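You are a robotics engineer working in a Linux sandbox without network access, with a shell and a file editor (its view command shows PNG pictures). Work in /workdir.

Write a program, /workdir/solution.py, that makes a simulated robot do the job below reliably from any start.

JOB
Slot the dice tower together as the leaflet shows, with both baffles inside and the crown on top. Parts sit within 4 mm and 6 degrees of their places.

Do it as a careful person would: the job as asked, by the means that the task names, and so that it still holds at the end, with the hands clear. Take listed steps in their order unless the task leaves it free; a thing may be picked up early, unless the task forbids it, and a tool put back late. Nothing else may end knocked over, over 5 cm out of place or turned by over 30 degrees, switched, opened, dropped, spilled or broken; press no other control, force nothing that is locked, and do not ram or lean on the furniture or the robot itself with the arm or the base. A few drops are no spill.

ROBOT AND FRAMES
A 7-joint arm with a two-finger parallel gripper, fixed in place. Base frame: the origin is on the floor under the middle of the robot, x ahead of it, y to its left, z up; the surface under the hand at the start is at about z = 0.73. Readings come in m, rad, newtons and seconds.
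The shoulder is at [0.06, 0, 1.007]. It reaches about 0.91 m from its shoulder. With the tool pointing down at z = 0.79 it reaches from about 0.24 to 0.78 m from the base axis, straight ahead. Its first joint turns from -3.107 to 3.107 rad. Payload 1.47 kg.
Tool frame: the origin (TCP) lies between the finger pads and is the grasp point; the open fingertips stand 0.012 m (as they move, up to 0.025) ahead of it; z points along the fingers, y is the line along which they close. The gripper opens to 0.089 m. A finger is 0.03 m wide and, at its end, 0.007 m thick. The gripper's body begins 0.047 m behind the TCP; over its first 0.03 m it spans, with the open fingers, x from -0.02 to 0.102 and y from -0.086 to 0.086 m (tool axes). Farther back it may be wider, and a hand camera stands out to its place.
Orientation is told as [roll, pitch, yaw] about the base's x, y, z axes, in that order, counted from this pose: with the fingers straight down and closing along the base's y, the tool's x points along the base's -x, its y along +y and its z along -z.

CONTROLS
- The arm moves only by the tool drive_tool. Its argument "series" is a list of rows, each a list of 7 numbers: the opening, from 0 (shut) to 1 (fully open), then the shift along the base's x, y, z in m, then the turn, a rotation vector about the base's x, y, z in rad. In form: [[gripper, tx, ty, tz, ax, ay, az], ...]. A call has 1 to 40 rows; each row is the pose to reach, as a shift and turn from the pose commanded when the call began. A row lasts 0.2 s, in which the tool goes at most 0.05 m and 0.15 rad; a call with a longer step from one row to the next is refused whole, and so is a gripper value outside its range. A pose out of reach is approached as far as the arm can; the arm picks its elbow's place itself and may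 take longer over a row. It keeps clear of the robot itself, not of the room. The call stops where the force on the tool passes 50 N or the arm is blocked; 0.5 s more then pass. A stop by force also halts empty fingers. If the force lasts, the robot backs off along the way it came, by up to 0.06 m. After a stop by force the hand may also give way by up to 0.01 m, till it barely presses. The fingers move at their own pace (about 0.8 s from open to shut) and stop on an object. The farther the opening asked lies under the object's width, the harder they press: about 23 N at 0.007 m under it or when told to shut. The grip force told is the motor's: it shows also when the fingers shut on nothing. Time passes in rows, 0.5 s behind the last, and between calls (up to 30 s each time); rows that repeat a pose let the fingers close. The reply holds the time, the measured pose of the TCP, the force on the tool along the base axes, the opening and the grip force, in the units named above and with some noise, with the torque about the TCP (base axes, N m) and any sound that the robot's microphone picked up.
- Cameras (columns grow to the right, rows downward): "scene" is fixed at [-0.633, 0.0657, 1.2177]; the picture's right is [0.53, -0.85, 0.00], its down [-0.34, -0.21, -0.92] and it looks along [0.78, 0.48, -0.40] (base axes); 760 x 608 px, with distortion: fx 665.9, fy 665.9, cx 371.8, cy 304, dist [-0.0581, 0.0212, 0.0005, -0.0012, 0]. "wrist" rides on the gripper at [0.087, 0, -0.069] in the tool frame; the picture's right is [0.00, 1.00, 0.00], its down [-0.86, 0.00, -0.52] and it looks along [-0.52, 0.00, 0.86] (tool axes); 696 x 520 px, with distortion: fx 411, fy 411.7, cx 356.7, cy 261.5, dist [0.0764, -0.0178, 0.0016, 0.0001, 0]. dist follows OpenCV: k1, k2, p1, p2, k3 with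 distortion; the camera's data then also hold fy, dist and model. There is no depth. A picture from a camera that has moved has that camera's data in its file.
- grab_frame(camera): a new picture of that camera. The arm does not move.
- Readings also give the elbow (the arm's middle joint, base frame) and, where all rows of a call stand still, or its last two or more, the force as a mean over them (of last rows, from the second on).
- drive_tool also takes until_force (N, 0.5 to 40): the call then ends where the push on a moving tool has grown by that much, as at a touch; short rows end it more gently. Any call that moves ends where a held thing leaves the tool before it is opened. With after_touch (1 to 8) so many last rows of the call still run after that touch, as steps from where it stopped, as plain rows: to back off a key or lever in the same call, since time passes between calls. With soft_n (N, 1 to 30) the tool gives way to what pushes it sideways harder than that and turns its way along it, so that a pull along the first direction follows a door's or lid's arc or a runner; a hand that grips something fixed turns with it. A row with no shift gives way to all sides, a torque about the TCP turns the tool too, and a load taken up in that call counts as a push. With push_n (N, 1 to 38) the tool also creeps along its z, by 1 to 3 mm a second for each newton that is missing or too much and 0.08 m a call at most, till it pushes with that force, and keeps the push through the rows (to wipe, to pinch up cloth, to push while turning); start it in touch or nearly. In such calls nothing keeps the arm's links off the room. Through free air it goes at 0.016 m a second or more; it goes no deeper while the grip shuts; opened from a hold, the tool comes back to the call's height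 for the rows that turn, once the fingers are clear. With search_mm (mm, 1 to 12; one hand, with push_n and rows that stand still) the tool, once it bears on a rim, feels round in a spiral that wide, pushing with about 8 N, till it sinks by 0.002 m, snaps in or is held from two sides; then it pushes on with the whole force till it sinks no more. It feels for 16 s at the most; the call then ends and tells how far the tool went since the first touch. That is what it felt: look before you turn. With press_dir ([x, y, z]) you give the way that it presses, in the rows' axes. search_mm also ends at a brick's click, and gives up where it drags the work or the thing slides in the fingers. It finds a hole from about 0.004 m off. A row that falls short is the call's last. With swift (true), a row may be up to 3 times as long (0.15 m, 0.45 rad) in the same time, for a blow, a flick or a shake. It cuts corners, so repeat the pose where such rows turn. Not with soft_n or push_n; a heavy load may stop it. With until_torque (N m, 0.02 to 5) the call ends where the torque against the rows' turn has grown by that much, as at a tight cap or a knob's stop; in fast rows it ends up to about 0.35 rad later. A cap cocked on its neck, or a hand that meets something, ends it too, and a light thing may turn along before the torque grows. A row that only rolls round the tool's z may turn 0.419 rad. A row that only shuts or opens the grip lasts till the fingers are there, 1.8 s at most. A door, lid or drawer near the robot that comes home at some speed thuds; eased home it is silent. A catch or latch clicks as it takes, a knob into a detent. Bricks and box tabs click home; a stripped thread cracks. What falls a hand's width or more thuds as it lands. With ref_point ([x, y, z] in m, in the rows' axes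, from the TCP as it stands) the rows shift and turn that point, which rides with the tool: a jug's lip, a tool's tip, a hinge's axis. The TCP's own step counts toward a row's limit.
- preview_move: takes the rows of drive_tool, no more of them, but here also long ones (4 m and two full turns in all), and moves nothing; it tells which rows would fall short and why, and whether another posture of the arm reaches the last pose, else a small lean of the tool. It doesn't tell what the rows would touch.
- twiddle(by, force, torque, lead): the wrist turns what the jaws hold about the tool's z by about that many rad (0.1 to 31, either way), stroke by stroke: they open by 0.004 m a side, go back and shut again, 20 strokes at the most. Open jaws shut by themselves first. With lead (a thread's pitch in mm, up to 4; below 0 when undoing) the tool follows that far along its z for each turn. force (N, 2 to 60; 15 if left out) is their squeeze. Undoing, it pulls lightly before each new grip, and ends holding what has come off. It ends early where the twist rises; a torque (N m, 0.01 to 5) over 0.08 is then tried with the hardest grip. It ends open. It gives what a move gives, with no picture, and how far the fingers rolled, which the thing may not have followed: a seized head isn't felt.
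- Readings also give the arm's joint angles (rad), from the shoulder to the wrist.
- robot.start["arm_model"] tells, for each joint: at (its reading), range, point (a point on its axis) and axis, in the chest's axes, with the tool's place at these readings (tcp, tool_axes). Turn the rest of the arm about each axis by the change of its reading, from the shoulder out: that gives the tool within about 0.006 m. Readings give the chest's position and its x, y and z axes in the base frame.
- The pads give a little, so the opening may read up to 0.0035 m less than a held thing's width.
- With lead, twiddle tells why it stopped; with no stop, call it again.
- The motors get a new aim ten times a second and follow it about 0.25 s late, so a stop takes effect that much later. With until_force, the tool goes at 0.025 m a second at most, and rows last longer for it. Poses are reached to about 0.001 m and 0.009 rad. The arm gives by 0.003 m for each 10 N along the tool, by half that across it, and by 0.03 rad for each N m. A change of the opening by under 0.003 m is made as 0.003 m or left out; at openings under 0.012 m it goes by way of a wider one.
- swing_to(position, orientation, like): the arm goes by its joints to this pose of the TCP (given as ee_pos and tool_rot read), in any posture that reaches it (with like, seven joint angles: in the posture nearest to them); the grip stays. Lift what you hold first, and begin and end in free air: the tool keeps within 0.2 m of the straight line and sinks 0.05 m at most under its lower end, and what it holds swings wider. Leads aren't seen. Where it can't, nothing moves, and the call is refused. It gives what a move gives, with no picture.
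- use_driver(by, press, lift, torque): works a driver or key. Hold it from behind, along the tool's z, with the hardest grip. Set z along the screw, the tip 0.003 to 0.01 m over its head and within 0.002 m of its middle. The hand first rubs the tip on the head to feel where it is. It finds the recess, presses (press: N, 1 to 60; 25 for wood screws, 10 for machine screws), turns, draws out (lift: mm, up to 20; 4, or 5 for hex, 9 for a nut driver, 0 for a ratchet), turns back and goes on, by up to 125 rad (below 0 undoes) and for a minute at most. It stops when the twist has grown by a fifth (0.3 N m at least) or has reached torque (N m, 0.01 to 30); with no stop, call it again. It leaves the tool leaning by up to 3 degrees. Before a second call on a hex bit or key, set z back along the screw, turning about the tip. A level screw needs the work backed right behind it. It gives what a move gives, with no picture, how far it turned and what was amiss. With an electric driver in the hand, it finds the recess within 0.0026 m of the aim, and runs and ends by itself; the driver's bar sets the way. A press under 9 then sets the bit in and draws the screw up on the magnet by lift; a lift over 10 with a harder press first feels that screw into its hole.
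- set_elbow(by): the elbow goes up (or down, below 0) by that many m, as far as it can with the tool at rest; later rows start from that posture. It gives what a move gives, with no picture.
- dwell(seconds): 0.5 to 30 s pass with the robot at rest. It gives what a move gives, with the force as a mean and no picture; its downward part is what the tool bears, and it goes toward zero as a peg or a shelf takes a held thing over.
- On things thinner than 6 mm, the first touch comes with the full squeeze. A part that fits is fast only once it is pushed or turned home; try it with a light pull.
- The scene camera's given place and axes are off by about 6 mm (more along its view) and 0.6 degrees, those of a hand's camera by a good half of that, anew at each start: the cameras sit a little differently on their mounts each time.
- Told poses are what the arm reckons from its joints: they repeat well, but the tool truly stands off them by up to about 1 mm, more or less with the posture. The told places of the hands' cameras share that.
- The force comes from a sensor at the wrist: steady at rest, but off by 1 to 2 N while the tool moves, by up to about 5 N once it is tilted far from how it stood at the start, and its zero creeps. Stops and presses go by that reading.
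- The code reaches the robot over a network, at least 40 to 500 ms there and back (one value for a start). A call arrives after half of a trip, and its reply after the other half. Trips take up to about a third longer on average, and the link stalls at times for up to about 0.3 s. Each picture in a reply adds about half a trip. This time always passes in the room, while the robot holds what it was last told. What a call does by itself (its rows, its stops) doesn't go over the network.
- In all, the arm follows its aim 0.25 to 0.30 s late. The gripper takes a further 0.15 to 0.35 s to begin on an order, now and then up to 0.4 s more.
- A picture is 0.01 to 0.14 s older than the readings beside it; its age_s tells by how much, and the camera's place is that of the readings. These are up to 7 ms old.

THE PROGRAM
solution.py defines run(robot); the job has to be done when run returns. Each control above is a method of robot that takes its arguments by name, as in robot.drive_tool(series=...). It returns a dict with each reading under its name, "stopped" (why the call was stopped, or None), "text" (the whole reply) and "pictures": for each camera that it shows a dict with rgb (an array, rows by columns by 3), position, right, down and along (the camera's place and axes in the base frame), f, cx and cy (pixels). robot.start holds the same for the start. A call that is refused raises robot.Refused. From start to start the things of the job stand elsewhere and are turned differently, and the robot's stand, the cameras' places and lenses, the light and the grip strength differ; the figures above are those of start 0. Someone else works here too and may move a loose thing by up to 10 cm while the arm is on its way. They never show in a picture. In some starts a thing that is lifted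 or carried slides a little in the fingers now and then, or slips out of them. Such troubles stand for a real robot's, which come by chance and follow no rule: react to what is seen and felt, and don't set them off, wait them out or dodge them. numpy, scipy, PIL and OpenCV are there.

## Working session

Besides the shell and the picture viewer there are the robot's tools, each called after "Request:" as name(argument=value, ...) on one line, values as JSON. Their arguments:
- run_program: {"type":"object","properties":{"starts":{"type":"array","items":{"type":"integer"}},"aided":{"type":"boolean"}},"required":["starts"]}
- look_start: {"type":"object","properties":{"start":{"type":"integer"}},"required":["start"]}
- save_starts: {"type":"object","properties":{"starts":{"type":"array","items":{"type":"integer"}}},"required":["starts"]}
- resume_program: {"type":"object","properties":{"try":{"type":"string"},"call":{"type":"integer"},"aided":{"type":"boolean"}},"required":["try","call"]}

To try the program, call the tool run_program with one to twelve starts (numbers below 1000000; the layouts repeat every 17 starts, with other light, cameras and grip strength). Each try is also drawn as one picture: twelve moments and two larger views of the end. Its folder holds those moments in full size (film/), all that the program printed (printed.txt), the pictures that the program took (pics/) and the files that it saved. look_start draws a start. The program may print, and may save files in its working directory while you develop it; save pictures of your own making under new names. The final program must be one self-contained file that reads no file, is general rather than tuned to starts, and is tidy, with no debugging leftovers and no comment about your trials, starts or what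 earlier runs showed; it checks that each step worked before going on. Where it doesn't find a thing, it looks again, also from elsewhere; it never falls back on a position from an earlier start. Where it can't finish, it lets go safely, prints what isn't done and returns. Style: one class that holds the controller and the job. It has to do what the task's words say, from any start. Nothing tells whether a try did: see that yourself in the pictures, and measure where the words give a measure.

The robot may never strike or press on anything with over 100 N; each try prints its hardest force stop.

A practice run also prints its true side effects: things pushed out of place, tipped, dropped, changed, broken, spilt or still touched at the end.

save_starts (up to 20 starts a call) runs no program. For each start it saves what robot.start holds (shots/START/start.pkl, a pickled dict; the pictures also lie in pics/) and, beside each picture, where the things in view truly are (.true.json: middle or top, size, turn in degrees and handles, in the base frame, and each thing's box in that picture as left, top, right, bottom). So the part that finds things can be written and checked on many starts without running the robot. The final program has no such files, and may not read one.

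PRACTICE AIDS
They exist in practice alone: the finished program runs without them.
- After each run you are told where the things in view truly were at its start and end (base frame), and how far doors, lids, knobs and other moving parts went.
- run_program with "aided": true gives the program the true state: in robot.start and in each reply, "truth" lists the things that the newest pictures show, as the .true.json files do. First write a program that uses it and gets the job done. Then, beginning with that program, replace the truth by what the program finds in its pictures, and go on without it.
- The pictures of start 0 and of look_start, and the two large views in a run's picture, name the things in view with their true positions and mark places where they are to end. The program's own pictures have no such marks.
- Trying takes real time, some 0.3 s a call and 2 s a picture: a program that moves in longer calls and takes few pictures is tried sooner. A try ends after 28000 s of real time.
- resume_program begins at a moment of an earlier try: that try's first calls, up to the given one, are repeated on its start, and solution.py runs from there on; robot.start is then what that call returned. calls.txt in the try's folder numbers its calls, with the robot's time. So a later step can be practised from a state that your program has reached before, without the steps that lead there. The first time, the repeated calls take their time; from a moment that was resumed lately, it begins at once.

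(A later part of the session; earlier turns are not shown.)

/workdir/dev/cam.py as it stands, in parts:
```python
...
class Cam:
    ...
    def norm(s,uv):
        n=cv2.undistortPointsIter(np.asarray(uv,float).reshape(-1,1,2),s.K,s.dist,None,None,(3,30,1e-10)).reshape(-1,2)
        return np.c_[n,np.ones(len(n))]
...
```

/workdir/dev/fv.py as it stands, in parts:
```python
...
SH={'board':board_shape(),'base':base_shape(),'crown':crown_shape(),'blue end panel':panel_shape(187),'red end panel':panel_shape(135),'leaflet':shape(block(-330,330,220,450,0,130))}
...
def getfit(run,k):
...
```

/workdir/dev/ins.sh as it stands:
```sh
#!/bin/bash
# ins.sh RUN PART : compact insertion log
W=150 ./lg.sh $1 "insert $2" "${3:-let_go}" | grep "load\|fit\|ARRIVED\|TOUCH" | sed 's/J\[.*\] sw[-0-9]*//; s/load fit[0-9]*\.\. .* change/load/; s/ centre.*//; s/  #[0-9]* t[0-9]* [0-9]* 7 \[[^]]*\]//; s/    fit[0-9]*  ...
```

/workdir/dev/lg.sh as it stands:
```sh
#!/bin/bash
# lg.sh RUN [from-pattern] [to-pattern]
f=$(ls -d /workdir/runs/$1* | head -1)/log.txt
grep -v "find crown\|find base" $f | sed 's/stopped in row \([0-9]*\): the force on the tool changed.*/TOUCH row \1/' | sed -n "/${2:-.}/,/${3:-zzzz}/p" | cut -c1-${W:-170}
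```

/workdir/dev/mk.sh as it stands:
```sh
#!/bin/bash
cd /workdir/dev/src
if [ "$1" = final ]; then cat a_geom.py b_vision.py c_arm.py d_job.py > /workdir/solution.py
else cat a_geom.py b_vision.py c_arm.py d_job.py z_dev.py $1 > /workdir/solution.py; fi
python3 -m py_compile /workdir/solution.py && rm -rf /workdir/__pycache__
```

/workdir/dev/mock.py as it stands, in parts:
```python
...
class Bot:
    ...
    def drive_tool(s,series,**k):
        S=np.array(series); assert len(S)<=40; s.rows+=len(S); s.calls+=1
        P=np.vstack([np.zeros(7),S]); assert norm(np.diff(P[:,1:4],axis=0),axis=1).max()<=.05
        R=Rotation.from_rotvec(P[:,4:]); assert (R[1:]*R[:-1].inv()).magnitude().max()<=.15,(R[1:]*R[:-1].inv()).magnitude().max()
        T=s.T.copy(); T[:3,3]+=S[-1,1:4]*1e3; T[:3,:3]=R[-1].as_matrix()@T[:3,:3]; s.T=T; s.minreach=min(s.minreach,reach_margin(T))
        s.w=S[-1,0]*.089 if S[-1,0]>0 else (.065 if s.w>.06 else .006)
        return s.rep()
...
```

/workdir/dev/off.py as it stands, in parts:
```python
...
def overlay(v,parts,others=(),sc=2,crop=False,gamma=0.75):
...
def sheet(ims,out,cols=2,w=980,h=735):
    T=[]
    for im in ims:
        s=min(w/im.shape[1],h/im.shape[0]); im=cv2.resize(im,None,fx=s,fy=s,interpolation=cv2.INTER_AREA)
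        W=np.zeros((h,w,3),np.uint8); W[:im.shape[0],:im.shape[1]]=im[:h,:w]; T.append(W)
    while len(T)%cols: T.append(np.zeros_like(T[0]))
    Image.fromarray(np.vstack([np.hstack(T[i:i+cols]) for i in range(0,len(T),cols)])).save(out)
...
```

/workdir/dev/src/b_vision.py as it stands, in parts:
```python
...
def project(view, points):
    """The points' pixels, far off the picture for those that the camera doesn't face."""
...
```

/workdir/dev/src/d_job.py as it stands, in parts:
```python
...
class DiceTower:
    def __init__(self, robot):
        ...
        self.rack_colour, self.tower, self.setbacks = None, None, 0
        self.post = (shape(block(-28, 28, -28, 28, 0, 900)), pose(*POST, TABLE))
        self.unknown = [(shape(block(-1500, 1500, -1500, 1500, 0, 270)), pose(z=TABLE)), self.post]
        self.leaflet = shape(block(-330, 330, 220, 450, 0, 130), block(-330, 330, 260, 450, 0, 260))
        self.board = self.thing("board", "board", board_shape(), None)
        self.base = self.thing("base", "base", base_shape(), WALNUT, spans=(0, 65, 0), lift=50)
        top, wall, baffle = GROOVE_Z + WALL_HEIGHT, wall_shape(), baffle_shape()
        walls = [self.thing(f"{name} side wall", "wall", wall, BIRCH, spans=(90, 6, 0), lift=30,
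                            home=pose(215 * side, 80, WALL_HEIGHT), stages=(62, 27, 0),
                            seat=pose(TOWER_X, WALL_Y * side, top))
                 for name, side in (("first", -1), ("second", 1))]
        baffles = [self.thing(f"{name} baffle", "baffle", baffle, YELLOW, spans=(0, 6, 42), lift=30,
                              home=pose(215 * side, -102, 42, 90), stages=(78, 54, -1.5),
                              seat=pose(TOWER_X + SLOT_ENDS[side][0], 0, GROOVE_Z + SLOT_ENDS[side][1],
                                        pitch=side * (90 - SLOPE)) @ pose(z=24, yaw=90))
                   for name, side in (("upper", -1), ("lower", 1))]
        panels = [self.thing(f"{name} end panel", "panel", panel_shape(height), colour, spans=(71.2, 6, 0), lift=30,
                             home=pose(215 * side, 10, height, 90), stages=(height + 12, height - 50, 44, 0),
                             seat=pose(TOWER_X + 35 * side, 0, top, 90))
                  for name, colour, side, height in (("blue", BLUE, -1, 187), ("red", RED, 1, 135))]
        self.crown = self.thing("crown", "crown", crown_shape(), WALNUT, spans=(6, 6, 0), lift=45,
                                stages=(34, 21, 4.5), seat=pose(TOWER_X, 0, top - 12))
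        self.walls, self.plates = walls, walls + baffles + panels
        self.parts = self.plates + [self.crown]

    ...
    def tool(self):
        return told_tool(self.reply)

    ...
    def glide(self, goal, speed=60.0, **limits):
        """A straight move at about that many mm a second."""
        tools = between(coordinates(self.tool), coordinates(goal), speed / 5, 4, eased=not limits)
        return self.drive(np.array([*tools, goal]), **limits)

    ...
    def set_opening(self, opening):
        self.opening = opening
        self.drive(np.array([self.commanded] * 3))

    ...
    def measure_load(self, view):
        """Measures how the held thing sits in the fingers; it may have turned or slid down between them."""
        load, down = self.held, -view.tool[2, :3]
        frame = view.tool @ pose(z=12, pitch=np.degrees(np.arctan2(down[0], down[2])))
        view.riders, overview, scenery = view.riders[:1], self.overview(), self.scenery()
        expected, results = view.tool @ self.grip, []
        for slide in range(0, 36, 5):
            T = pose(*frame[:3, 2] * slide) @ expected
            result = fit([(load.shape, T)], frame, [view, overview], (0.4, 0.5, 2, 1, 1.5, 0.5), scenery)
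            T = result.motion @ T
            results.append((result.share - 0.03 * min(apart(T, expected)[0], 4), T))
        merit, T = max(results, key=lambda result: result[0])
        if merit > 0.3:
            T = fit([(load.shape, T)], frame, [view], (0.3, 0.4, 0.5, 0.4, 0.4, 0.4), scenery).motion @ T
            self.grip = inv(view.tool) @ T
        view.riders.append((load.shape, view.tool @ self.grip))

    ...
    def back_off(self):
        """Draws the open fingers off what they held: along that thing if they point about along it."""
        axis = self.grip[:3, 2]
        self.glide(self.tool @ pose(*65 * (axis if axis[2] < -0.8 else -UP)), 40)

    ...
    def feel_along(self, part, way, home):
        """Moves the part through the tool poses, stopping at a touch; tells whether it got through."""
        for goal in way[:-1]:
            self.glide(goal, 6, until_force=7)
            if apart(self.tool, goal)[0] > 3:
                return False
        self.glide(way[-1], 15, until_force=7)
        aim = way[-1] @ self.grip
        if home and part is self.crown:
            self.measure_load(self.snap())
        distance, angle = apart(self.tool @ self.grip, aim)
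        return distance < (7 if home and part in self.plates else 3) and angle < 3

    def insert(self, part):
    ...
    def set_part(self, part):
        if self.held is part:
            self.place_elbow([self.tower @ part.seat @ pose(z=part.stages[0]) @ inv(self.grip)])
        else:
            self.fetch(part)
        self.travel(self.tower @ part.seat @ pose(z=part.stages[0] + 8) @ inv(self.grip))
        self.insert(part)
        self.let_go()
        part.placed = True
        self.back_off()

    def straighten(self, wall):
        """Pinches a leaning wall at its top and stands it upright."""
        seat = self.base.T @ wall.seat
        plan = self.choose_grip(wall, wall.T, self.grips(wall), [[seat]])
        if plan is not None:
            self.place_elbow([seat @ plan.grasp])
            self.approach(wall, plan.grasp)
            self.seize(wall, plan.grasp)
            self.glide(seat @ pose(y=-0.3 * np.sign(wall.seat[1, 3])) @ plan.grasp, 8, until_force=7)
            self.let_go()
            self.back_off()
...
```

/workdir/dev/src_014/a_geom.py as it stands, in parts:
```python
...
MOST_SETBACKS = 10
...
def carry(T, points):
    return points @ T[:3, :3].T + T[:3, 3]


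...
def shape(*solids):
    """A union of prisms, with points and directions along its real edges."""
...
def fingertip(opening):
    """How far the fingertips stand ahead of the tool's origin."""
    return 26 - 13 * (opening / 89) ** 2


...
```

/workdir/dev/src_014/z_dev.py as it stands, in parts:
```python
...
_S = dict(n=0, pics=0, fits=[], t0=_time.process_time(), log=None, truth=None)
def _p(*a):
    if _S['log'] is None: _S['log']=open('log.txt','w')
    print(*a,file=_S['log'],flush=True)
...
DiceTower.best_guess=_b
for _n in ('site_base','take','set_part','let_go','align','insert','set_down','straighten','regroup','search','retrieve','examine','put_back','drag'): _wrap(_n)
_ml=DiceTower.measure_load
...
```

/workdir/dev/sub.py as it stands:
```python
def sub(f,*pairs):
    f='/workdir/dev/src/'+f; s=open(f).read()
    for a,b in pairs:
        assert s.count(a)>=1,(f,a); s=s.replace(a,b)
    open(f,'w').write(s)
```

Request:
run_program(starts=[26,27,28,31,32,35])

```text
start 26: the program ran to its end; ended at 703 s after 261 calls; force stops 0; side effects: none; picture: runs/015_start26/film.png
truly, at the start (base frame, m): dice tower base middle [0.109, 0.551, 0.772], turned 1.0 degrees; slotted side wall middle [-0.107, 0.571, 0.844], turned 1.0 degrees; slotted side wall middle [0.323, 0.582, 0.844], turned 1.0 degrees; yellow baffle middle [-0.102, 0.389, 0.76], turned 1.0 degrees; yellow baffle middle [0.328, 0.4, 0.76], turned 1.0 degrees; blue end panel middle [-0.105, 0.501, 0.832], turned 1.0 degrees; red end panel middle [0.325, 0.512, 0.806], turned 1.0 degrees; tower crown middle [0.189, 0.377, 0.755], turned 166.0 degrees; green felt board middle [0.11, 0.496, 0.742], turned 1.0 degrees
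truly, at the end (base frame, m): dice tower base middle [0.108, 0.551, 0.772], turned 168.0 degrees; slotted side wall middle [0.154, 0.501, 0.856], turned 168.0 degrees; slotted side wall middle [0.171, 0.577, 0.856], turned 168.0 degrees; yellow baffle middle [0.15, 0.542, 0.839], turned 168.0 degrees; yellow baffle middle [0.174, 0.537, 0.887], turned 168.0 degrees; blue end panel middle [0.197, 0.532, 0.867], turned 168.0 degrees; red end panel middle [0.128, 0.547, 0.893], turned 168.0 degrees; tower crown middle [0.161, 0.538, 0.964], turned 168.0 degrees; green felt board middle [0.11, 0.496, 0.742], turned 1.0 degrees; dice tower leaflet middle [0.071, 0.821, 0.863], turned 1.0 degrees; blue card deck middle [0.508, 0.63, 0.739], turned 4.0 degrees; red mailer left inner wall middle [0.527, 0.452, 0.731], turned to 0.0 degrees (shut 90.0, open 0.0)
truly, parts that move: red mailer left inner wall turns from 90 (shut) to 0 (open) degrees: 0 at the start, 0 to 0 on the way, 0 at the end; red mailer left wall top turns from 90 (shut) to 0 (open) degrees: 0 at the start, 0 to 0 on the way, 0 at the end; red mailer left lid wing turns from 90 (shut) to 0 (open) degrees: 0 at the start, 0 to 0 on the way, 0 at the end; red mailer left outer wall turns from 90 (shut) to 0 (open) degrees: -0 at the start, -0 to -0 on the way, -0 at the end; red mailer left back ear turns from 90 (shut) to 0 (open) degrees: 0 at the start, 0 to 0 on the way, 0 at the end; red mailer left front ear turns from 90 (shut) to 0 (open) degrees: -0 at the start, -0 to -0 on the way, -0 at the end
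The dice tower is complete.
cpu 111 calls 261 pics 87

start 27: the program ran to its end; ended at 634 s after 248 calls; force stops 0; side effects: none; picture: runs/015_start27/film.png
truly, at the start (base frame, m): dice tower base middle [0.43, 0.489, 0.772], turned -45.0 degrees; slotted side wall middle [0.296, 0.659, 0.844], turned -45.0 degrees; slotted side wall middle [0.6, 0.355, 0.844], turned -45.0 degrees; yellow baffle middle [0.167, 0.53, 0.76], turned -45.0 degrees; yellow baffle middle [0.471, 0.226, 0.76], turned -45.0 degrees; blue end panel middle [0.246, 0.61, 0.832], turned -45.0 degrees; red end panel middle [0.55, 0.305, 0.806], turned -45.0 degrees; tower crown middle [0.288, 0.29, 0.754], turned -145.0 degrees; red mailer left inner wall middle [0.621, 0.089, 0.731], turned to 0.0 degrees (shut 90.0, open 0.0); green felt board middle [0.391, 0.45, 0.742], turned -45.0 degrees; red mailer left wall top middle [0.647, 0.063, 0.731], turned to 0.0 degrees (shut 90.0, open 0.0)
truly, at the end (base frame, m): dice tower base middle [0.377, 0.414, 0.772], turned -31.0 degrees; slotted side wall middle [0.35, 0.476, 0.856], turned -31.0 degrees; slotted side wall middle [0.31, 0.409, 0.856], turned -31.0 degrees; yellow baffle middle [0.32, 0.449, 0.887], turned 149.0 degrees; yellow baffle middle [0.34, 0.436, 0.839], turned -31.0 degrees; blue end panel middle [0.299, 0.46, 0.867], turned 149.0 degrees; red end panel middle [0.359, 0.424, 0.893], turned -31.0 degrees; tower crown middle [0.33, 0.443, 0.964], turned 149.0 degrees; green felt board middle [0.391, 0.45, 0.742], turned -45.0 degrees; dice tower leaflet middle [0.612, 0.677, 0.863], turned -47.0 degrees
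truly, parts that move: red mailer left inner wall turns from 90 (shut) to 0 (open) degrees: 0 at the start, 0 to 0 on the way, 0 at the end; red mailer left wall top turns from 90 (shut) to 0 (open) degrees: 0 at the start, 0 to 0 on the way, 0 at the end; red mailer left lid wing turns from 90 (shut) to 0 (open) degrees: 0 at the start, 0 to 0 on the way, 0 at the end; red mailer left back ear turns from 90 (shut) to 0 (open) degrees: 0 at the start, 0 to 0 on the way, 0 at the end; red mailer left outer wall turns from 90 (shut) to 0 (open) degrees: -0 at the start, -0 to -0 on the way, -0 at the end; red mailer left front ear turns from 90 (shut) to 0 (open) degrees: -0 at the start, -0 to -0 on the way, -0 at the end
The dice tower is complete.
cpu 102 calls 248 pics 87

start 28: the program ran to its end; ended at 895 s after 356 calls; force stops 0; side effects: none; picture: runs/015_start28/film.png
truly, at the start (base frame, m): dice tower base middle [0.12, 0.534, 0.772], turned -2.0 degrees; slotted side wall middle [-0.093, 0.568, 0.844], turned -2.0 degrees; slotted side wall middle [0.336, 0.55, 0.844], turned -2.0 degrees; yellow baffle middle [-0.101, 0.386, 0.76], turned -2.0 degrees; yellow baffle middle [0.329, 0.368, 0.76], turned -2.0 degrees; blue end panel middle [-0.096, 0.498, 0.832], turned -2.0 degrees; red end panel middle [0.333, 0.48, 0.806], turned -2.0 degrees; tower crown middle [0.104, 0.319, 0.755], turned 100.0 degrees; green felt board middle [0.118, 0.479, 0.742], turned -2.0 degrees
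truly, at the end (base frame, m): dice tower base middle [0.138, 0.541, 0.772], turned -14.0 degrees; slotted side wall middle [0.094, 0.592, 0.856], turned -14.0 degrees; slotted side wall middle [0.075, 0.516, 0.856], turned -14.0 degrees; yellow baffle middle [0.072, 0.557, 0.887], turned -14.0 degrees; yellow baffle middle [0.096, 0.551, 0.839], turned 166.0 degrees; blue end panel middle [0.05, 0.562, 0.867], turned -14.0 degrees; red end panel middle [0.118, 0.545, 0.893], turned 166.0 degrees; tower crown middle [0.085, 0.554, 0.964], turned -14.0 degrees; dice tower leaflet middle [0.142, 0.808, 0.863], turned -3.0 degrees; green felt board middle [0.118, 0.479, 0.742], turned -2.0 degrees; blue card deck middle [0.508, 0.58, 0.739], turned 4.0 degrees
truly, parts that move: red mailer left inner wall turns from 90 (shut) to 0 (open) degrees: 0 at the start, 0 to 0 on the way, 0 at the end; red mailer left wall top turns from 90 (shut) to 0 (open) degrees: 0 at the start, 0 to 0 on the way, 0 at the end; red mailer left back ear turns from 90 (shut) to 0 (open) degrees: 0 at the start, 0 to 0 on the way, 0 at the end; red mailer left lid wing turns from 90 (shut) to 0 (open) degrees: 0 at the start, 0 to 0 on the way, 0 at the end; red mailer left outer wall turns from 90 (shut) to 0 (open) degrees: -0 at the start, -0 to -0 on the way, -0 at the end; red mailer left front ear turns from 90 (shut) to 0 (open) degrees: -0 at the start, -0 to -0 on the way, -0 at the end
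The dice tower is complete.
cpu 108 calls 356 pics 114

start 31: the program ran to its end; ended at 822 s after 312 calls; force stops 0; side effects: none; picture: runs/015_start31/film.png
truly, at the start (base frame, m): dice tower base middle [0.078, 0.551, 0.772], turned 8.0 degrees; slotted side wall middle [-0.126, 0.568, 0.844], turned -5.0 degrees; slotted side wall middle [0.302, 0.528, 0.844], turned -5.0 degrees; yellow baffle middle [-0.143, 0.387, 0.76], turned -5.0 degrees; yellow baffle middle [0.285, 0.347, 0.76], turned -5.0 degrees; blue end panel middle [-0.132, 0.499, 0.832], turned -5.0 degrees; red end panel middle [0.296, 0.458, 0.806], turned -5.0 degrees; tower crown middle [0.125, 0.382, 0.755], turned -180.0 degrees; red mailer left front ear middle [0.562, 0.311, 0.731], turned to -0.0 degrees (shut 90.0, open 0.0); red mailer left inner wall middle [0.477, 0.402, 0.731], turned to 0.0 degrees (shut 90.0, open 0.0); red mailer left wall top middle [0.513, 0.402, 0.731], turned to 0.0 degrees (shut 90.0, open 0.0); red mailer left outer wall middle [0.551, 0.402, 0.731], turned to -0.0 degrees (shut 90.0, open 0.0); red mailer front wall middle [0.683, 0.309, 0.731], turned to 0.0 degrees (shut 90.0, open 0.0)
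truly, at the end (base frame, m): dice tower base middle [0.086, 0.54, 0.772], turned 175.0 degrees; slotted side wall middle [0.138, 0.496, 0.856], turned 175.0 degrees; slotted side wall middle [0.145, 0.574, 0.856], turned 175.0 degrees; yellow baffle middle [0.129, 0.536, 0.839], turned 175.0 degrees; yellow baffle middle [0.153, 0.533, 0.887], turned 175.0 degrees; blue end panel middle [0.176, 0.531, 0.867], turned 175.0 degrees; red end panel middle [0.106, 0.537, 0.893], turned 175.0 degrees; tower crown middle [0.14, 0.535, 0.964], turned 175.0 degrees; green felt board middle [0.081, 0.469, 0.742], turned -5.0 degrees; blue card deck middle [0.458, 0.58, 0.739], turned 4.0 degrees; dice tower leaflet middle [0.019, 0.821, 0.863], turned -1.0 degrees; red mailer left inner wall middle [0.477, 0.402, 0.731], turned to 0.0 degrees (shut 90.0, open 0.0)
truly, parts that move: red mailer left front ear turns from 90 (shut) to 0 (open) degrees: -0 at the start, -0 to -0 on the way, -0 at the end; red mailer left inner wall turns from 90 (shut) to 0 (open) degrees: 0 at the start, 0 to 0 on the way, 0 at the end; red mailer left wall top turns from 90 (shut) to 0 (open) degrees: 0 at the start, 0 to 0 on the way, 0 at the end; red mailer left outer wall turns from 90 (shut) to 0 (open) degrees: -0 at the start, -0 to -0 on the way, -0 at the end; red mailer front wall turns from 90 (shut) to 0 (open) degrees: 0 at the start, 0 to 0 on the way, 0 at the end; red mailer left back ear turns from 90 (shut) to 0 (open) degrees: 0 at the start, 0 to 0 on the way, 0 at the end; red mailer left lid wing turns from 90 (shut) to 0 (open) degrees: 0 at the start, 0 to 0 on the way, 0 at the end
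The dice tower is complete.
cpu 114 calls 312 pics 98

start 32: the program ran to its end; ended at 754 s after 285 calls; force stops 0; side effects: none; picture: runs/015_start32/film.png
truly, at the start (base frame, m): dice tower base middle [0.05, 0.501, 0.772], turned -168.0 degrees; slotted side wall middle [-0.158, 0.539, 0.844], turned -1.0 degrees; slotted side wall middle [0.272, 0.531, 0.844], turned -1.0 degrees; yellow baffle middle [-0.161, 0.357, 0.76], turned -1.0 degrees; yellow baffle middle [0.269, 0.349, 0.76], turned -1.0 degrees; blue end panel middle [-0.159, 0.469, 0.832], turned -1.0 degrees; red end panel middle [0.271, 0.461, 0.806], turned -1.0 degrees; tower crown middle [0.114, 0.326, 0.755], turned 49.0 degrees; red mailer left front ear middle [0.562, 0.311, 0.731], turned to -0.0 degrees (shut 90.0, open 0.0); red mailer left inner wall middle [0.477, 0.402, 0.731], turned to 0.0 degrees (shut 90.0, open 0.0)
truly, at the end (base frame, m): dice tower base middle [0.071, 0.523, 0.772], turned 164.0 degrees; slotted side wall middle [0.112, 0.47, 0.856], turned 164.0 degrees; slotted side wall middle [0.134, 0.545, 0.856], turned 164.0 degrees; yellow baffle middle [0.112, 0.511, 0.839], turned 164.0 degrees; yellow baffle middle [0.135, 0.504, 0.887], turned 164.0 degrees; blue end panel middle [0.156, 0.497, 0.867], turned 164.0 degrees; red end panel middle [0.089, 0.517, 0.893], turned 164.0 degrees; tower crown middle [0.124, 0.508, 0.964], turned 164.0 degrees; dice tower leaflet middle [0.118, 0.794, 0.863], turned -1.0 degrees; green felt board middle [0.055, 0.455, 0.742], turned -1.0 degrees; blue card deck middle [0.458, 0.58, 0.739], turned 4.0 degrees; red mailer left inner wall middle [0.477, 0.402, 0.731], turned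 to 0.0 degrees (shut 90.0, open 0.0)
truly, parts that move: red mailer left front ear turns from 90 (shut) to 0 (open) degrees: -0 at the start, -0 to -0 on the way, -0 at the end; red mailer left inner wall turns from 90 (shut) to 0 (open) degrees: 0 at the start, 0 to 0 on the way, 0 at the end; red mailer left wall top turns from 90 (shut) to 0 (open) degrees: 0 at the start, 0 to 0 on the way, 0 at the end; red mailer left back ear turns from 90 (shut) to 0 (open) degrees: 0 at the start, 0 to 0 on the way, 0 at the end; red mailer left lid wing turns from 90 (shut) to 0 (open) degrees: 0 at the start, 0 to 0 on the way, 0 at the end; red mailer left outer wall turns from 90 (shut) to 0 (open) degrees: -0 at the start, -0 to -0 on the way, -0 at the end
The dice tower is complete.
cpu 113 calls 285 pics 91

start 35: the program ran to its end; ended at 724 s after 261 calls; force stops 0; side effects: none; picture: runs/015_start35/film.png
truly, at the start (base frame, m): dice tower base middle [0.065, 0.645, 0.772], turned 0.0 degrees; slotted side wall middle [-0.15, 0.669, 0.844], turned 0.0 degrees; slotted side wall middle [0.28, 0.671, 0.844], turned 0.0 degrees; yellow baffle middle [-0.149, 0.487, 0.76], turned 0.0 degrees; yellow baffle middle [0.281, 0.489, 0.76], turned 0.0 degrees; blue end panel middle [-0.15, 0.599, 0.832], turned 0.0 degrees; red end panel middle [0.28, 0.601, 0.806], turned 0.0 degrees; tower crown middle [0.002, 0.42, 0.755], turned -117.0 degrees
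truly, at the end (base frame, m): dice tower base middle [0.068, 0.585, 0.772], turned 167.0 degrees; slotted side wall middle [0.113, 0.534, 0.856], turned 167.0 degrees; slotted side wall middle [0.131, 0.61, 0.856], turned 167.0 degrees; yellow baffle middle [0.11, 0.575, 0.839], turned 167.0 degrees; yellow baffle middle [0.134, 0.569, 0.887], turned 167.0 degrees; blue end panel middle [0.156, 0.565, 0.867], turned 167.0 degrees; red end panel middle [0.088, 0.58, 0.893], turned 167.0 degrees; tower crown middle [0.123, 0.573, 0.964], turned -13.0 degrees; green felt board middle [0.065, 0.59, 0.742], turned 0.0 degrees; red mailer left inner wall middle [0.477, 0.502, 0.731], turned to 0.0 degrees (shut 90.0, open 0.0); dice tower leaflet middle [0.003, 0.903, 0.863], turned 0.0 degrees; red mailer left wall top middle [0.513, 0.502, 0.731], turned to 0.0 degrees (shut 90.0, open 0.0)
truly, parts that move: red mailer left inner wall turns from 90 (shut) to 0 (open) degrees: 0 at the start, 0 to 0 on the way, 0 at the end; red mailer left wall top turns from 90 (shut) to 0 (open) degrees: 0 at the start, 0 to 0 on the way, 0 at the end; red mailer left outer wall turns from 90 (shut) to 0 (open) degrees: -0 at the start, -0 to -0 on the way, -0 at the end; red mailer left back ear turns from 90 (shut) to 0 (open) degrees: 0 at the start, 0 to 0 on the way, 0 at the end; red mailer left lid wing turns from 90 (shut) to 0 (open) degrees: 0 at the start, 0 to 0 on the way, 0 at the end; red mailer left front ear turns from 90 (shut) to 0 (open) degrees: -0 at the start, -0 to -0 on the way, -0 at the end; red mailer front wall turns from 90 (shut) to 0 (open) degrees: 0 at the start, 0 to 0 on the way, 0 at the end; red mailer back wall turns from 90 (shut) to 0 (open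) degrees: -0 at the start, -0 to -0 on the way, -0 at the end
The dice tower is complete.
cpu 125 calls 261 pics 87
```

```bash
cd /workdir/dev; python3 br.py 015 | cut -c1-700; ./ins.sh 015_start35 "second" | head; ./ins.sh 015_start28 "crown" | head
```

```text
015_start26 SURVEY SET_DOWN |firsid |secsid |uppbaf |lowbaf |bluend |redend |cro END 7 max 2.2 t703
015_start27 SURVEY SET_DOWN |firsid |secsid |uppbaf |lowbaf |bluend |redend |cro END 7 max 1.9 t634
015_start28 SURVEY SET_DOWN |firsid |secsid |uppbaf |lowbaf slide(0,-13,-0°) stop[-11] stop[-9] weak:fit224 align second=0.42 stop[-9] weak:fit234 align second=0.45 stop[-9] weak:fit244 align second=0.35 off:first[1.3,6.9,-1.1] off:lower[-2.8,0.1,1.4] STRAIGHTENfirsid off:first[0.7,2.6,-0.7] |bluend slide(-0,-30,-0°) SET_DOWN off:first[0.5,4.5,-1.2] off:lower[-2.6,-0.5,1.4] STRAIGHTENfirsid off:upper[3.2,0.5,-1.8] off:lower[-2.6,1.1,1.0] |redend weak:fit357 align second=0.48 stop[-11] weak:fit367 align second=0.47 stop[-11] weak:fit377 align second=0.45 stop[-11] weak:fit387 align second=0.43 stop[-11] weak:fit397 align second=0.45 off:first[-1.2,6.8,-0.4] off:red[-3.0,-0.7,-0.2] STRAIGHTENf
015_start31 SURVEY SET_DOWN |firsid off:first[0.3,-4.8,0.7] STRAIGHTENfirsid |secsid |uppbaf |lowbaf |bluend off:first[0.4,-5.2,0.1] STRAIGHTENfirsid |redend weak:fit305 align second=0.46 stop[-9] off:first[0.3,-5.5,-0.1] STRAIGHTENfirsid |cro END 7 max 2.1 t822
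015_start32 SURVEY SET_DOWN |firsid slide(0,-14,1°) SET_DOWN slide(-0,-7,0°) |secsid |uppbaf slide(-0,-19,-1°) SET_DOWN |lowbaf |bluend |redend off:first[1.2,-2.6,1.0] |cro END 7 max 1.8 t753
015_start35 SURVEY SET_DOWN |firsid |secsid |uppbaf |lowbaf |bluend |redend |cro END 7 max 2.0 t723

load [0.0 -0.6 -0.5 -0.4 0.0 0.0]  0.82 n 293 step [-0.09 -0.63 -0.02 -0.02 0.0 0.07] 
load [0.0 0.3 -0.0 0.3 -0.0 -0.5]  0.71 n 251 step [0.22 0.06 -0.1 0.0 -0.0 0.06]

load [0.3 -0.3 0.9 -0.6 -0.0 0.1]  0.71 n 606 step [-0.18 -0.68 -0.32 0.05 0.05 -0.01] 
load [-0.1 0.3 -0.8 0.5 -0.2 0.1]  0.72 n 556 step [0.21 0.05 -0.06 0.05 0.02 0.03] 
load [0.5 0.2 0.3 0.0 -0.4 -0.1]
```

```bash
cd /workdir/dev; python3 br.py 015_start28 | cut -c690-; ./ins.sh 015_start28 "lower"; ./ins.sh 015_start28 "red";  W=150 ./lg.sh 015_start28 "insert lower" "let_go" | grep "  #" | sed 's/J\[.*\] sw[-0-9]*//' | head -12
```

```text
STRAIGHTENfirsid |cro END 7 max 1.8 t895

load [0.3 -0.6 -13.4 -0.3 -0.5 -0.1]  0.70 n 676 step [-0.33 -1.69 -0.59 0.08 -0.11 0.11] 
load [0.0 0.0 0.1 0.1 0.2 0.0]  0.70 n 604 step [-0.11 -0.18 -0.3 0.03 -0.05 0.1]  F[-1.2 2.2 1.2] w6.0 TOUCH row 9  NA [0.77 -0.63 -10.56 0.12 0.15 -0.18] 
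load [-0.0 0.1 0.3 -0.1 0.3 0.0]  0.63 n 606 step [-0.55 0.67 0.87 -0.05 -0.08 0.35]  F[-1.5 1.9 1.1] w6.0 TOUCH row 9  NA [0.69 -0.56 -8.54 0.02 0.33 0.0] 
load [-0.1 -0.0 0.5 0.1 0.3 0.0]  0.42 n 617 step [-2.09 -0.43 -0.63 0.0 -0.02 0.31]  F[-1.1 1.3 0.9] w6.0 TOUCH row 24  NA [-0.24 0.13 -9.33 -0.11 -0.41 -0.12] 
load [0.0 -0.0 -0.1 0.0 -0.0 -0.0]  0.45 n 586 step [0.35 -0.54 -0.74 0.08 -0.04 -0.07]  F[-1.4 1.8 1.4] w6.0 TOUCH row 9  NA [0.34 -0.73 -8.88 0.03 0.08 -0.03] 
load [0.0 0.0 0.5 0.0 1.5 0.0]  0.35 n 607 step [-1.36 -0.45 -0.23 0.02 -0.05 0.45]

load [-0.5 -0.1 -0.3 0.0 -0.3 -0.1]  0.63 n 796 step [0.67 -0.4 -0.56 -0.05 -0.07 0.0] 
load [0.0 0.0 0.1 -0.0 -0.4 0.0]  0.56 n 721 step [-0.41 0.28 0.44 -0.02 -0.04 0.04] 
load [-0.0 -0.0 0.1 -0.0 -0.1 -0.0]  0.48 n 632 step [-2.34 0.04 -1.46 0.01 -0.06 0.12]  F[0.0 -0.4 -0.2] w6.0 TOUCH row 20  NA [-0.05 0.3 -10.86 -0.08 -0.19 0.04] 
load [-0.1 -0.0 -0.0 -0.0 0.1 -0.0]  0.47 n 646 step [-1.07 -0.61 -0.24 -0.04 -0.07 -0.4]  F[0.5 -0.7 -0.2] w6.0 TOUCH row 22  NA [0.44 -0.19 -11.27 -0.09 -0.01 0.13] 
load [-0.1 0.0 0.0 0.0 -0.1 0.0]  0.45 n 646 step [-0.67 0.44 -0.22 -0.1 -0.01 0.48]  F[-0.1 -1.1 -0.7] w6.0 TOUCH row 21  NA [0.38 -0.11 -10.82 0.29 -0.08 -0.1] 
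load [-0.0 0.0 -0.1 0.0 -0.0 0.0]  0.43 n 631 step [1.03 0.88 0.5 -0.03 -0.02 0.12]  F[0.3 -0.7 1.6] w6.0 TOUCH row 22  NA [0.54 0.8 -10.99 0.02 0.37 -0.05] 
load [0.1 0.0 -0.2 -0.0 0.1 -0.0]  0.45 n 642 step [-1.63 -0.57 -0.42 -0.07 -0.0 0.16]
  #146 t392 4  [184.8 520.0 903.9] F[-1.0 2.1 0.7] w6.0   
  #147 t398 22 7 [165.2 525.7 890.0] F[-0.7 1.7 0.7] w6.0   
  #148 t399 2 7 [165.4 525.7 890.1] F[-0.8 1.5 0.7] w6.0   
  #151 t401 3  [165.4 525.7 890.1] F[-0.8 1.8 0.6] w6.0   
  #152 t408 27 7 [141.6 533.0 873.1] F[-1.1 1.8 1.4] w6.0   
  #153 t410 10 7 [128.9 536.7 864.5] F[-1.2 2.2 1.2] w6.0  TOUCH row 9
  #154 t412 dwell  [129.6 536.6 864.8] F[-1.9 2.3 2.0] w6.0   
  #155 t415 13 10 [165.6 525.1 889.7] F[-1.0 2.1 0.3] w6.0   
  #158 t418 3  [166.9 525.7 889.6] F[-0.8 1.9 0.6] w6.0   
  #159 t424 27 7 [142.6 532.7 873.0] F[-0.8 2.0 1.7] w6.0   
  #160 t427 10 7 [128.8 537.4 863.3] F[-1.5 1.9 1.1] w6.0  TOUCH row 9
  #161 t428 dwell  [129.0 537.4 863.4] F[-1.8 1.9 1.3] w6.0   
```

```bash
cd /workdir/dev; grep -n "load fit\|align second" ../runs/015_start28/log.txt | sed -n 16,27p | cut -c1-130; cat > lv.py <<'E'
# lv.py RUN k: the load (hypothesis fit k) and the tower in the wrist and scene pictures
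exec(open('/workdir/dev/fv.py').read().split("if __name__")[0])
ims=[]
for k in sys.argv[2:]:
    f=getfit(sys.argv[1],int(k)); M=f['motion']; P=[(s,M@T) for s,T in f['parts']]
    near=[(s,T) for s,T in f['others'] if norm(T[:3,3]-P[0][1][:3,3])<170 and s is not SH['leaflet'] and s is not SH['board'] and s is not SH['crown']]
    for i,v in enumerate(f['views']): ims.append(overlay(v,P+near,f['others'],sc=2 if i==0 else 4,crop=True))
sheet(ims,'/workdir/pics/a.png',2,900,760)
E
```

```text
222:     load fit176.. 83 62 51 30 30 31 28 22 82 change [-0.6, 0.6, 0.7, 0.1, -0.8, 0.1] centre [327.0, 368.0, 789.0]
227:     load fit185.. 41 53 55 66 59 52 45 41 72 change [0.3, -0.6, -13.4, -0.3, -0.5, -0.1] centre [152.0, 529.0, 880.0]
228:    fit194 align second s+second s+lower ba v[49] share 0.70 n 676 step [-0.33 -1.69 -0.59 0.08 -0.11 0.11]
235:     load fit195.. 70 63 60 51 50 53 42 43 69 change [0.0, 0.0, 0.1, 0.1, 0.2, 0.0] centre [136.0, 535.0, 869.0]
236:    fit204 align second s+second s+lower ba v[51] share 0.70 n 604 step [-0.11 -0.18 -0.3 0.03 -0.05 0.1]
246:     load fit205.. 56 55 60 49 44 37 51 54 64 change [-0.0, 0.1, 0.3, -0.1, 0.3, 0.0] centre [137.0, 534.0, 869.0]
247:    fit214 align second s+second s+lower ba v[53] share 0.63 n 606 step [-0.55 0.67 0.87 -0.05 -0.08 0.35]
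257:     load fit215.. 68 47 50 44 47 47 44 41 68 change [-0.1, -0.0, 0.5, 0.1, 0.3, 0.0] centre [138.0, 534.0, 870.0]
258:    fit224 align second s+second s+lower ba v[55] share 0.42 n 617 step [-2.09 -0.43 -0.63 0.0 -0.02 0.31]
266:     load fit225.. 61 65 63 49 47 28 42 44 66 change [0.0, -0.0, -0.1, 0.0, -0.0, -0.0] centre [138.0, 537.0, 868.0]
267:    fit234 align second s+second s+lower ba v[57] share 0.45 n 586 step [0.35 -0.54 -0.74 0.08 -0.04 -0.07]
277:     load fit235.. 66 55 54 37 46 46 57 52 74 change [0.0, 0.0, 0.5, 0.0, 1.5, 0.0] centre [136.0, 538.0, 870.0]
```

```bash
cd /workdir/dev; python3 lv.py 015_start28 195
```

```text
(no output)
```

View /workdir/pics/a.png

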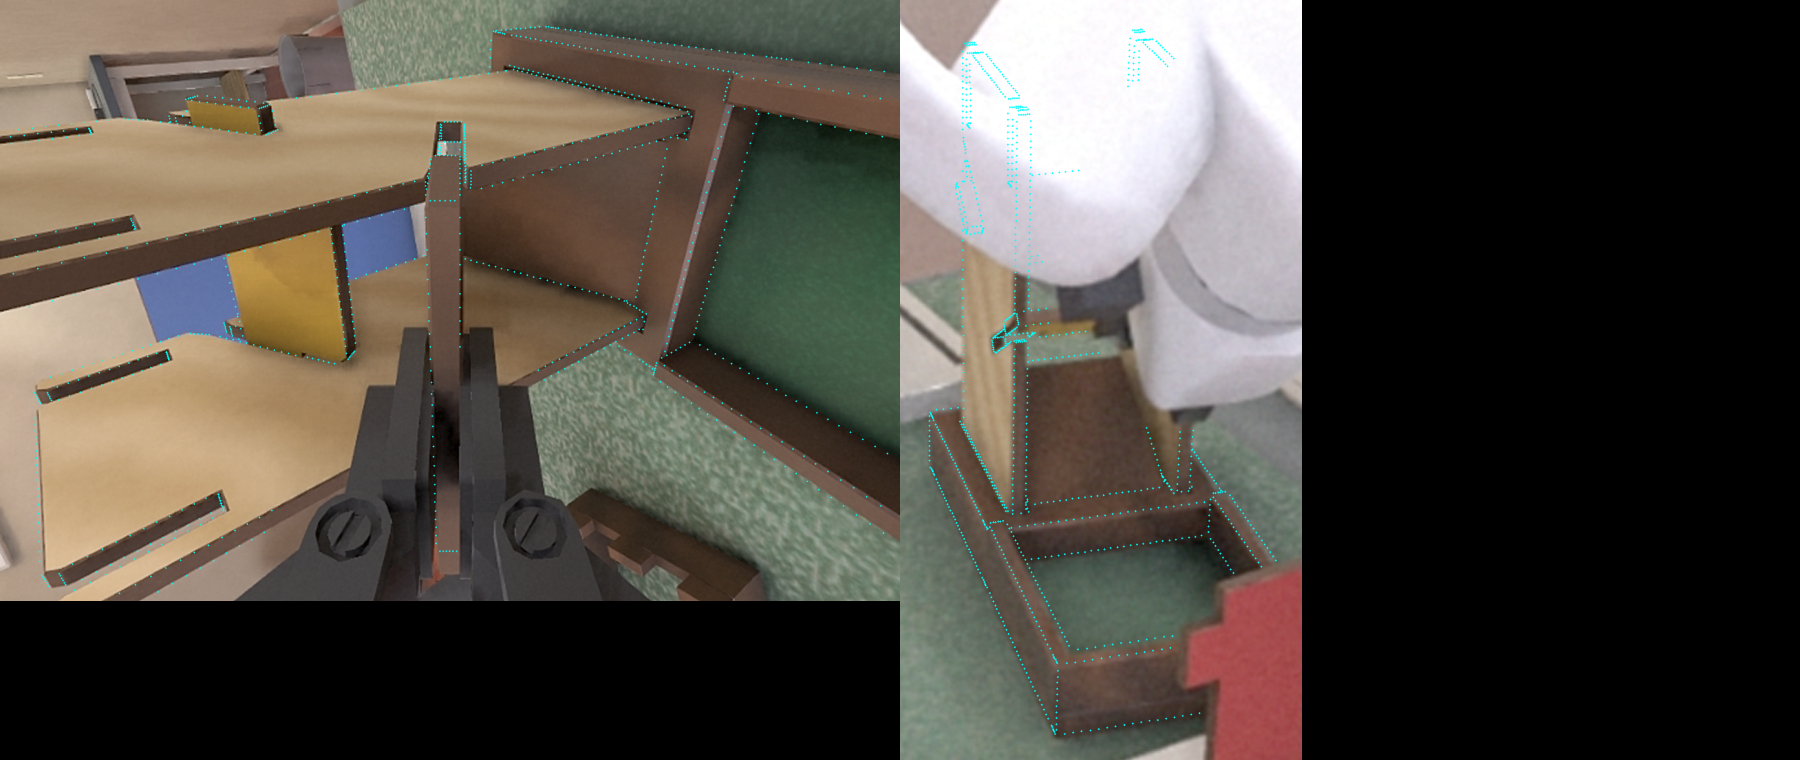

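```bash
cd /workdir/dev; cat > strips.py <<'E'
exec(open('/workdir/dev/fv.py').read().split("if __name__")[0])
ims=[]
for k in sys.argv[2:]:
    f=getfit(sys.argv[1],int(k)); v=f['views'][0]; c=int(v.lens[0,2])
    im=(255*(v.rgb[120:,c-45:c+45]/255.)**0.7).astype(np.uint8); im=cv2.resize(im,None,fx=2,fy=2,interpolation=cv2.INTER_CUBIC)
    for s,col in((0,(0,255,0)),(7,(255,255,0)),(14,(255,0,0)),(21,(0,255,255))):
        for u in project(v,carry(v.tool,np.array([[49,0,27+s],[49,0,3+s],[-49,0,3+s]]))): cv2.line(im,(0,int((u[1]-120)*2)),(25,int((u[1]-120)*2)),col,1)
    ims.append(im)
Image.fromarray(np.hstack(ims)).save('/workdir/pics/a.png')
E
python3 strips.py 015_start28 176 185 195 205 215 225 235
```

```text
(no output)
```

View /workdir/pics/a.png

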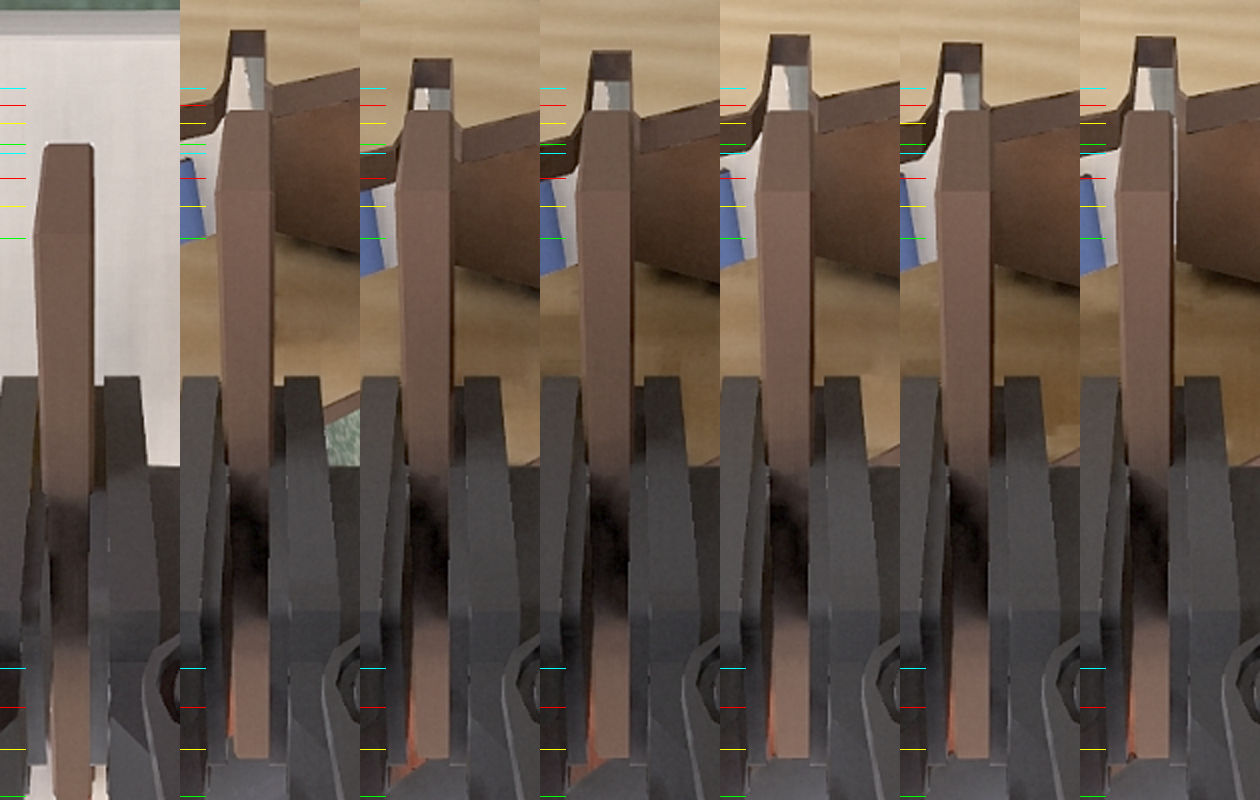

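```bash
cd /workdir/dev; python3 - <<'E'
from sub import sub
sub('d_job.py',
('stages=(78, 54, -1.5),','stages=(78, 54, 0), slack=25,'),
('stages=(62, 27, 0),','stages=(62, 27, 0), slack=7,'),
('stages=(height + 12, height - 50, 44, 0),','stages=(height + 12, height - 50, 44, 0),\n                             slack=7,'),
('stages=(34, 21, 4.5),','stages=(34, 21, 4.5), slack=3,'),
('''        return distance < (7 if home and part in self.plates else 3) and angle < 3
''','''        return distance < (part.slack if home else 3) and angle < 3
'''),
('(0.4, 0.5, 2, 1, 1.5, 0.5)','(0.4, 0.5, 2, 1, 2, 0.5)'),
('''        part.placed = True
        self.back_off()
''','''        part.placed = True
        self.back_off()
        if part.kind == "baffle":
            self.push_home(part)

    def push_home(self, baffle):
        """Pushes the baffle that was just let go to the ends of its slots, with the shut fingertips."""
        start, touch = self.tool, inv(self.grip)
        touch[:3, 3] = 0, 0, fingertip(0) - 1.5
        self.set_opening(0)
        self.glide(self.tower @ baffle.seat @ touch, 12, until_force=6)
        self.glide(start, 40)
'''))
s=open('src/z_dev.py').read()
s=s.replace("'put_back','drag')","'put_back','drag','push_home')")
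open('src/z_dev.py','w').write(s)
E
grep -B12 "slipped" ../runs/01[234]*/log.txt | grep "  #\|slipped\|plan cost\|> " | sed 's/J\[.*\] sw[-0-9]*//; s/.*runs\///; s/log.txt//' | cut -c1-220
```

```text
012_start3/-  #27 t103 4  [4.5 535.6 834.3] F[-0.1 -0.1 0.1] w86.1   
012_start3/-  #28 t106 10 5 [4.7 535.4 791.1] F[-0.1 -0.2 -0.3] w86.1   
012_start3/-  #29 t108 3  [4.6 535.2 791.2] F[-0.2 -0.4 -0.3] w64.0   
012_start3/-  #30 t112 15  [4.8 535.1 841.7] F[-0.2 -0.2 -3.1] w64.0   
012_start3/-  #33 t120 24  [47.5 508.2 862.1] F[-0.1 -0.4 -0.4] w11.2  stopped in row 14: the held thing left the tool; the commanded pose is now the measured one stopped in row 14: the held thing left the tool; the comm
012_start3/-  #34 t128 34  [120.9 520.2 867.6] F[-0.3 -0.4 -0.2] w0.0   
012_start3/:!! SETBACK the base slipped out of the fingers
012_start3/:    raise Setback(f"the {lost.name} slipped out of the fingers")
012_start3/:<run_path>.Setback: the base slipped out of the fingers
013_start19/-> take blue end panel cpu 103
013_start19/-  #165 t533 3  [129.8 643.9 1051.8] F[0.8 -0.1 0.7] w15.9   
013_start19/-  #166 t537 14  [-206.6 595.6 967.5] F[0.7 -0.1 0.5] w15.9   
013_start19/-  #168 t539 3  [-206.4 597.0 961.2] F[0.7 -0.3 0.6] w15.9   
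013_start19/-  #169 t542 13 5 [-207.1 604.7 903.1] F[0.6 -0.2 0.7] w15.9   
013_start19/-  #170 t544 3  [-207.0 604.7 903.3] F[0.7 -0.1 0.6] w5.9   
013_start19/-  #171 t547 10  [-206.9 604.3 933.5] F[0.6 -0.2 0.1] w5.9   
013_start19/-  #174 t552 24  [-90.1 594.1 1049.8] F[0.4 -0.4 0.5] w0.0  stopped in row 10: the held thing left the tool; the commanded pose is now the measured one stopped in row 10: the held thing left the tool; the com
013_start19/-  #175 t554 dwell  [-90.0 594.1 1049.8] F[0.6 -0.4 0.7] w0.0   
013_start19/:!! SETBACK the blue end panel slipped out of the fingers
014_start36/-     plan cost 56 grasp [0.0, 0.0, 3.0, 180.0, 0.0, 180.0] tool [222.0, 493.0, 784.0, -90.0, -0.0, 0.0] -> [92.0, 620.0, 901.0, 90.0, 0.0, 55.0] out [0.0, 0.0, 30.0]
014_start36/-  #107 t367 3  [165.6 649.1 1029.9] F[0.3 0.1 -0.1] w16.0   
014_start36/-  #108 t376 39  [221.8 491.9 848.7] F[0.3 0.3 0.5] w16.0   
014_start36/-  #110 t378 3  [222.4 493.0 841.8] F[0.0 0.4 0.2] w16.0   
014_start36/-  #111 t382 13 5 [222.3 492.6 784.1] F[0.1 0.4 0.2] w16.0   
014_start36/-  #112 t384 3  [222.5 492.6 784.2] F[1.0 -0.1 0.1] w5.9   
014_start36/-  #113 t387 10  [222.2 493.1 814.2] F[0.0 0.0 -0.3] w5.9   
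014_start36/-  #116 t391 7  [214.2 493.0 822.1] F[0.0 0.4 0.4] w0.0  stopped in row 7: the held thing left the tool; the commanded pose is now the measured one stopped in row 7: the held thing left the tool; the commande
014_start36/-  #117 t393 dwell  [214.3 493.1 822.1] F[0.0 0.4 0.3] w0.0   
014_start36/:!! SETBACK the upper baffle slipped out of the fingers
014_start36/-     plan cost 20 grasp [0.0, 46.0, 35.0, 180.0, 0.0, 180.0] tool [53.0, 462.0, 774.0, 204.0, 0.0, 0.0] -> [61.0, 574.0, 989.0, -0.0, 0.0, 0.0] out [0.0, -0.0, 45.0]
014_start36/-  #291 t955 3  [124.2 644.2 1051.1] F[-0.2 0.3 0.2] w16.0   
014_start36/-  #292 t964 36  [53.1 461.6 839.1] F[0.0 0.0 0.4] w16.0   
014_start36/-  #294 t967 3  [54.3 461.8 831.9] F[0.0 0.3 0.3] w16.0   
014_start36/-  #295 t970 13 5 [54.0 461.8 773.5] F[-0.1 0.2 0.1] w16.0   
014_start36/-  #296 t972 3  [54.0 461.8 773.6] F[-0.3 0.1 -0.1] w5.9   
014_start36/-  #297 t976 14  [54.3 461.7 819.2] F[-0.1 0.3 -0.6] w5.9   
014_start36/-  #300 t984 28  [46.7 489.3 950.8] F[-0.1 0.1 -0.4] w0.0  stopped in row 19: the held thing left the tool; the commanded pose is now the measured one stopped in row 19: the held thing left the tool; the comm
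014_start36/-  #301 t986 dwell  [46.7 489.3 950.6] F[-0.2 0.1 0.1] w0.0   
014_start36/:!! SETBACK the crown slipped out of the fingers
```

```bash
cd /workdir/dev; cat > src/y_drop.py <<'E'

# ---- practice only: lets chosen parts go during their first carry
DROPS=__DROPS__; SEED=__SEED__; MOST_SETBACKS=14
_dd=DiceTower.drive
def _drop(self,tools,**k):
    if 'rng' not in _S:
        _S['rng']=np.random.default_rng(int(self.robot.start['pictures']['scene']['rgb'].sum())+SEED); _S['todo']=list(DROPS)
    st=[f.name for f in _tb.extract_stack()]
    key=next((d for d in _S['todo'] if self.held is not None and d in self.held.name),None)
    if key and 'travel' in st and 'put_back' not in st and 'retrieve' not in st and len(tools)>6:
        _S['todo'].remove(key); n=int(min(len(tools),30)*_S['rng'].uniform(0.15,0.8))
        _dd(self,tools[:n],**k); _p('DROP(%s %s)'%(key,np.round(carry(inv(self.board.T)@self.tool@self.grip,self.held.shape.hull.mean(0))).astype(int).tolist()))
        self.reply=self.robot.drive_tool(series=[[(self.width+7)/89,0,0,0,0,0,0]]*4)
        return _dd(self,np.array([self.commanded]*3))
    return _dd(self,tools,**k)
DiceTower.drive=_drop
E
cat > mkd.sh <<'E'
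#!/bin/bash
# mkd.sh "['upper',..]" SEED
cd /workdir/dev; sed "s/__DROPS__/$1/; s/__SEED__/$2/" src/y_drop.py > /tmp/drop.py; ./mk.sh /tmp/drop.py
E
chmod +x mkd.sh; ./mkd.sh "['upper','lower','blue','red','crown']" 1
```

```text
(no output)
```

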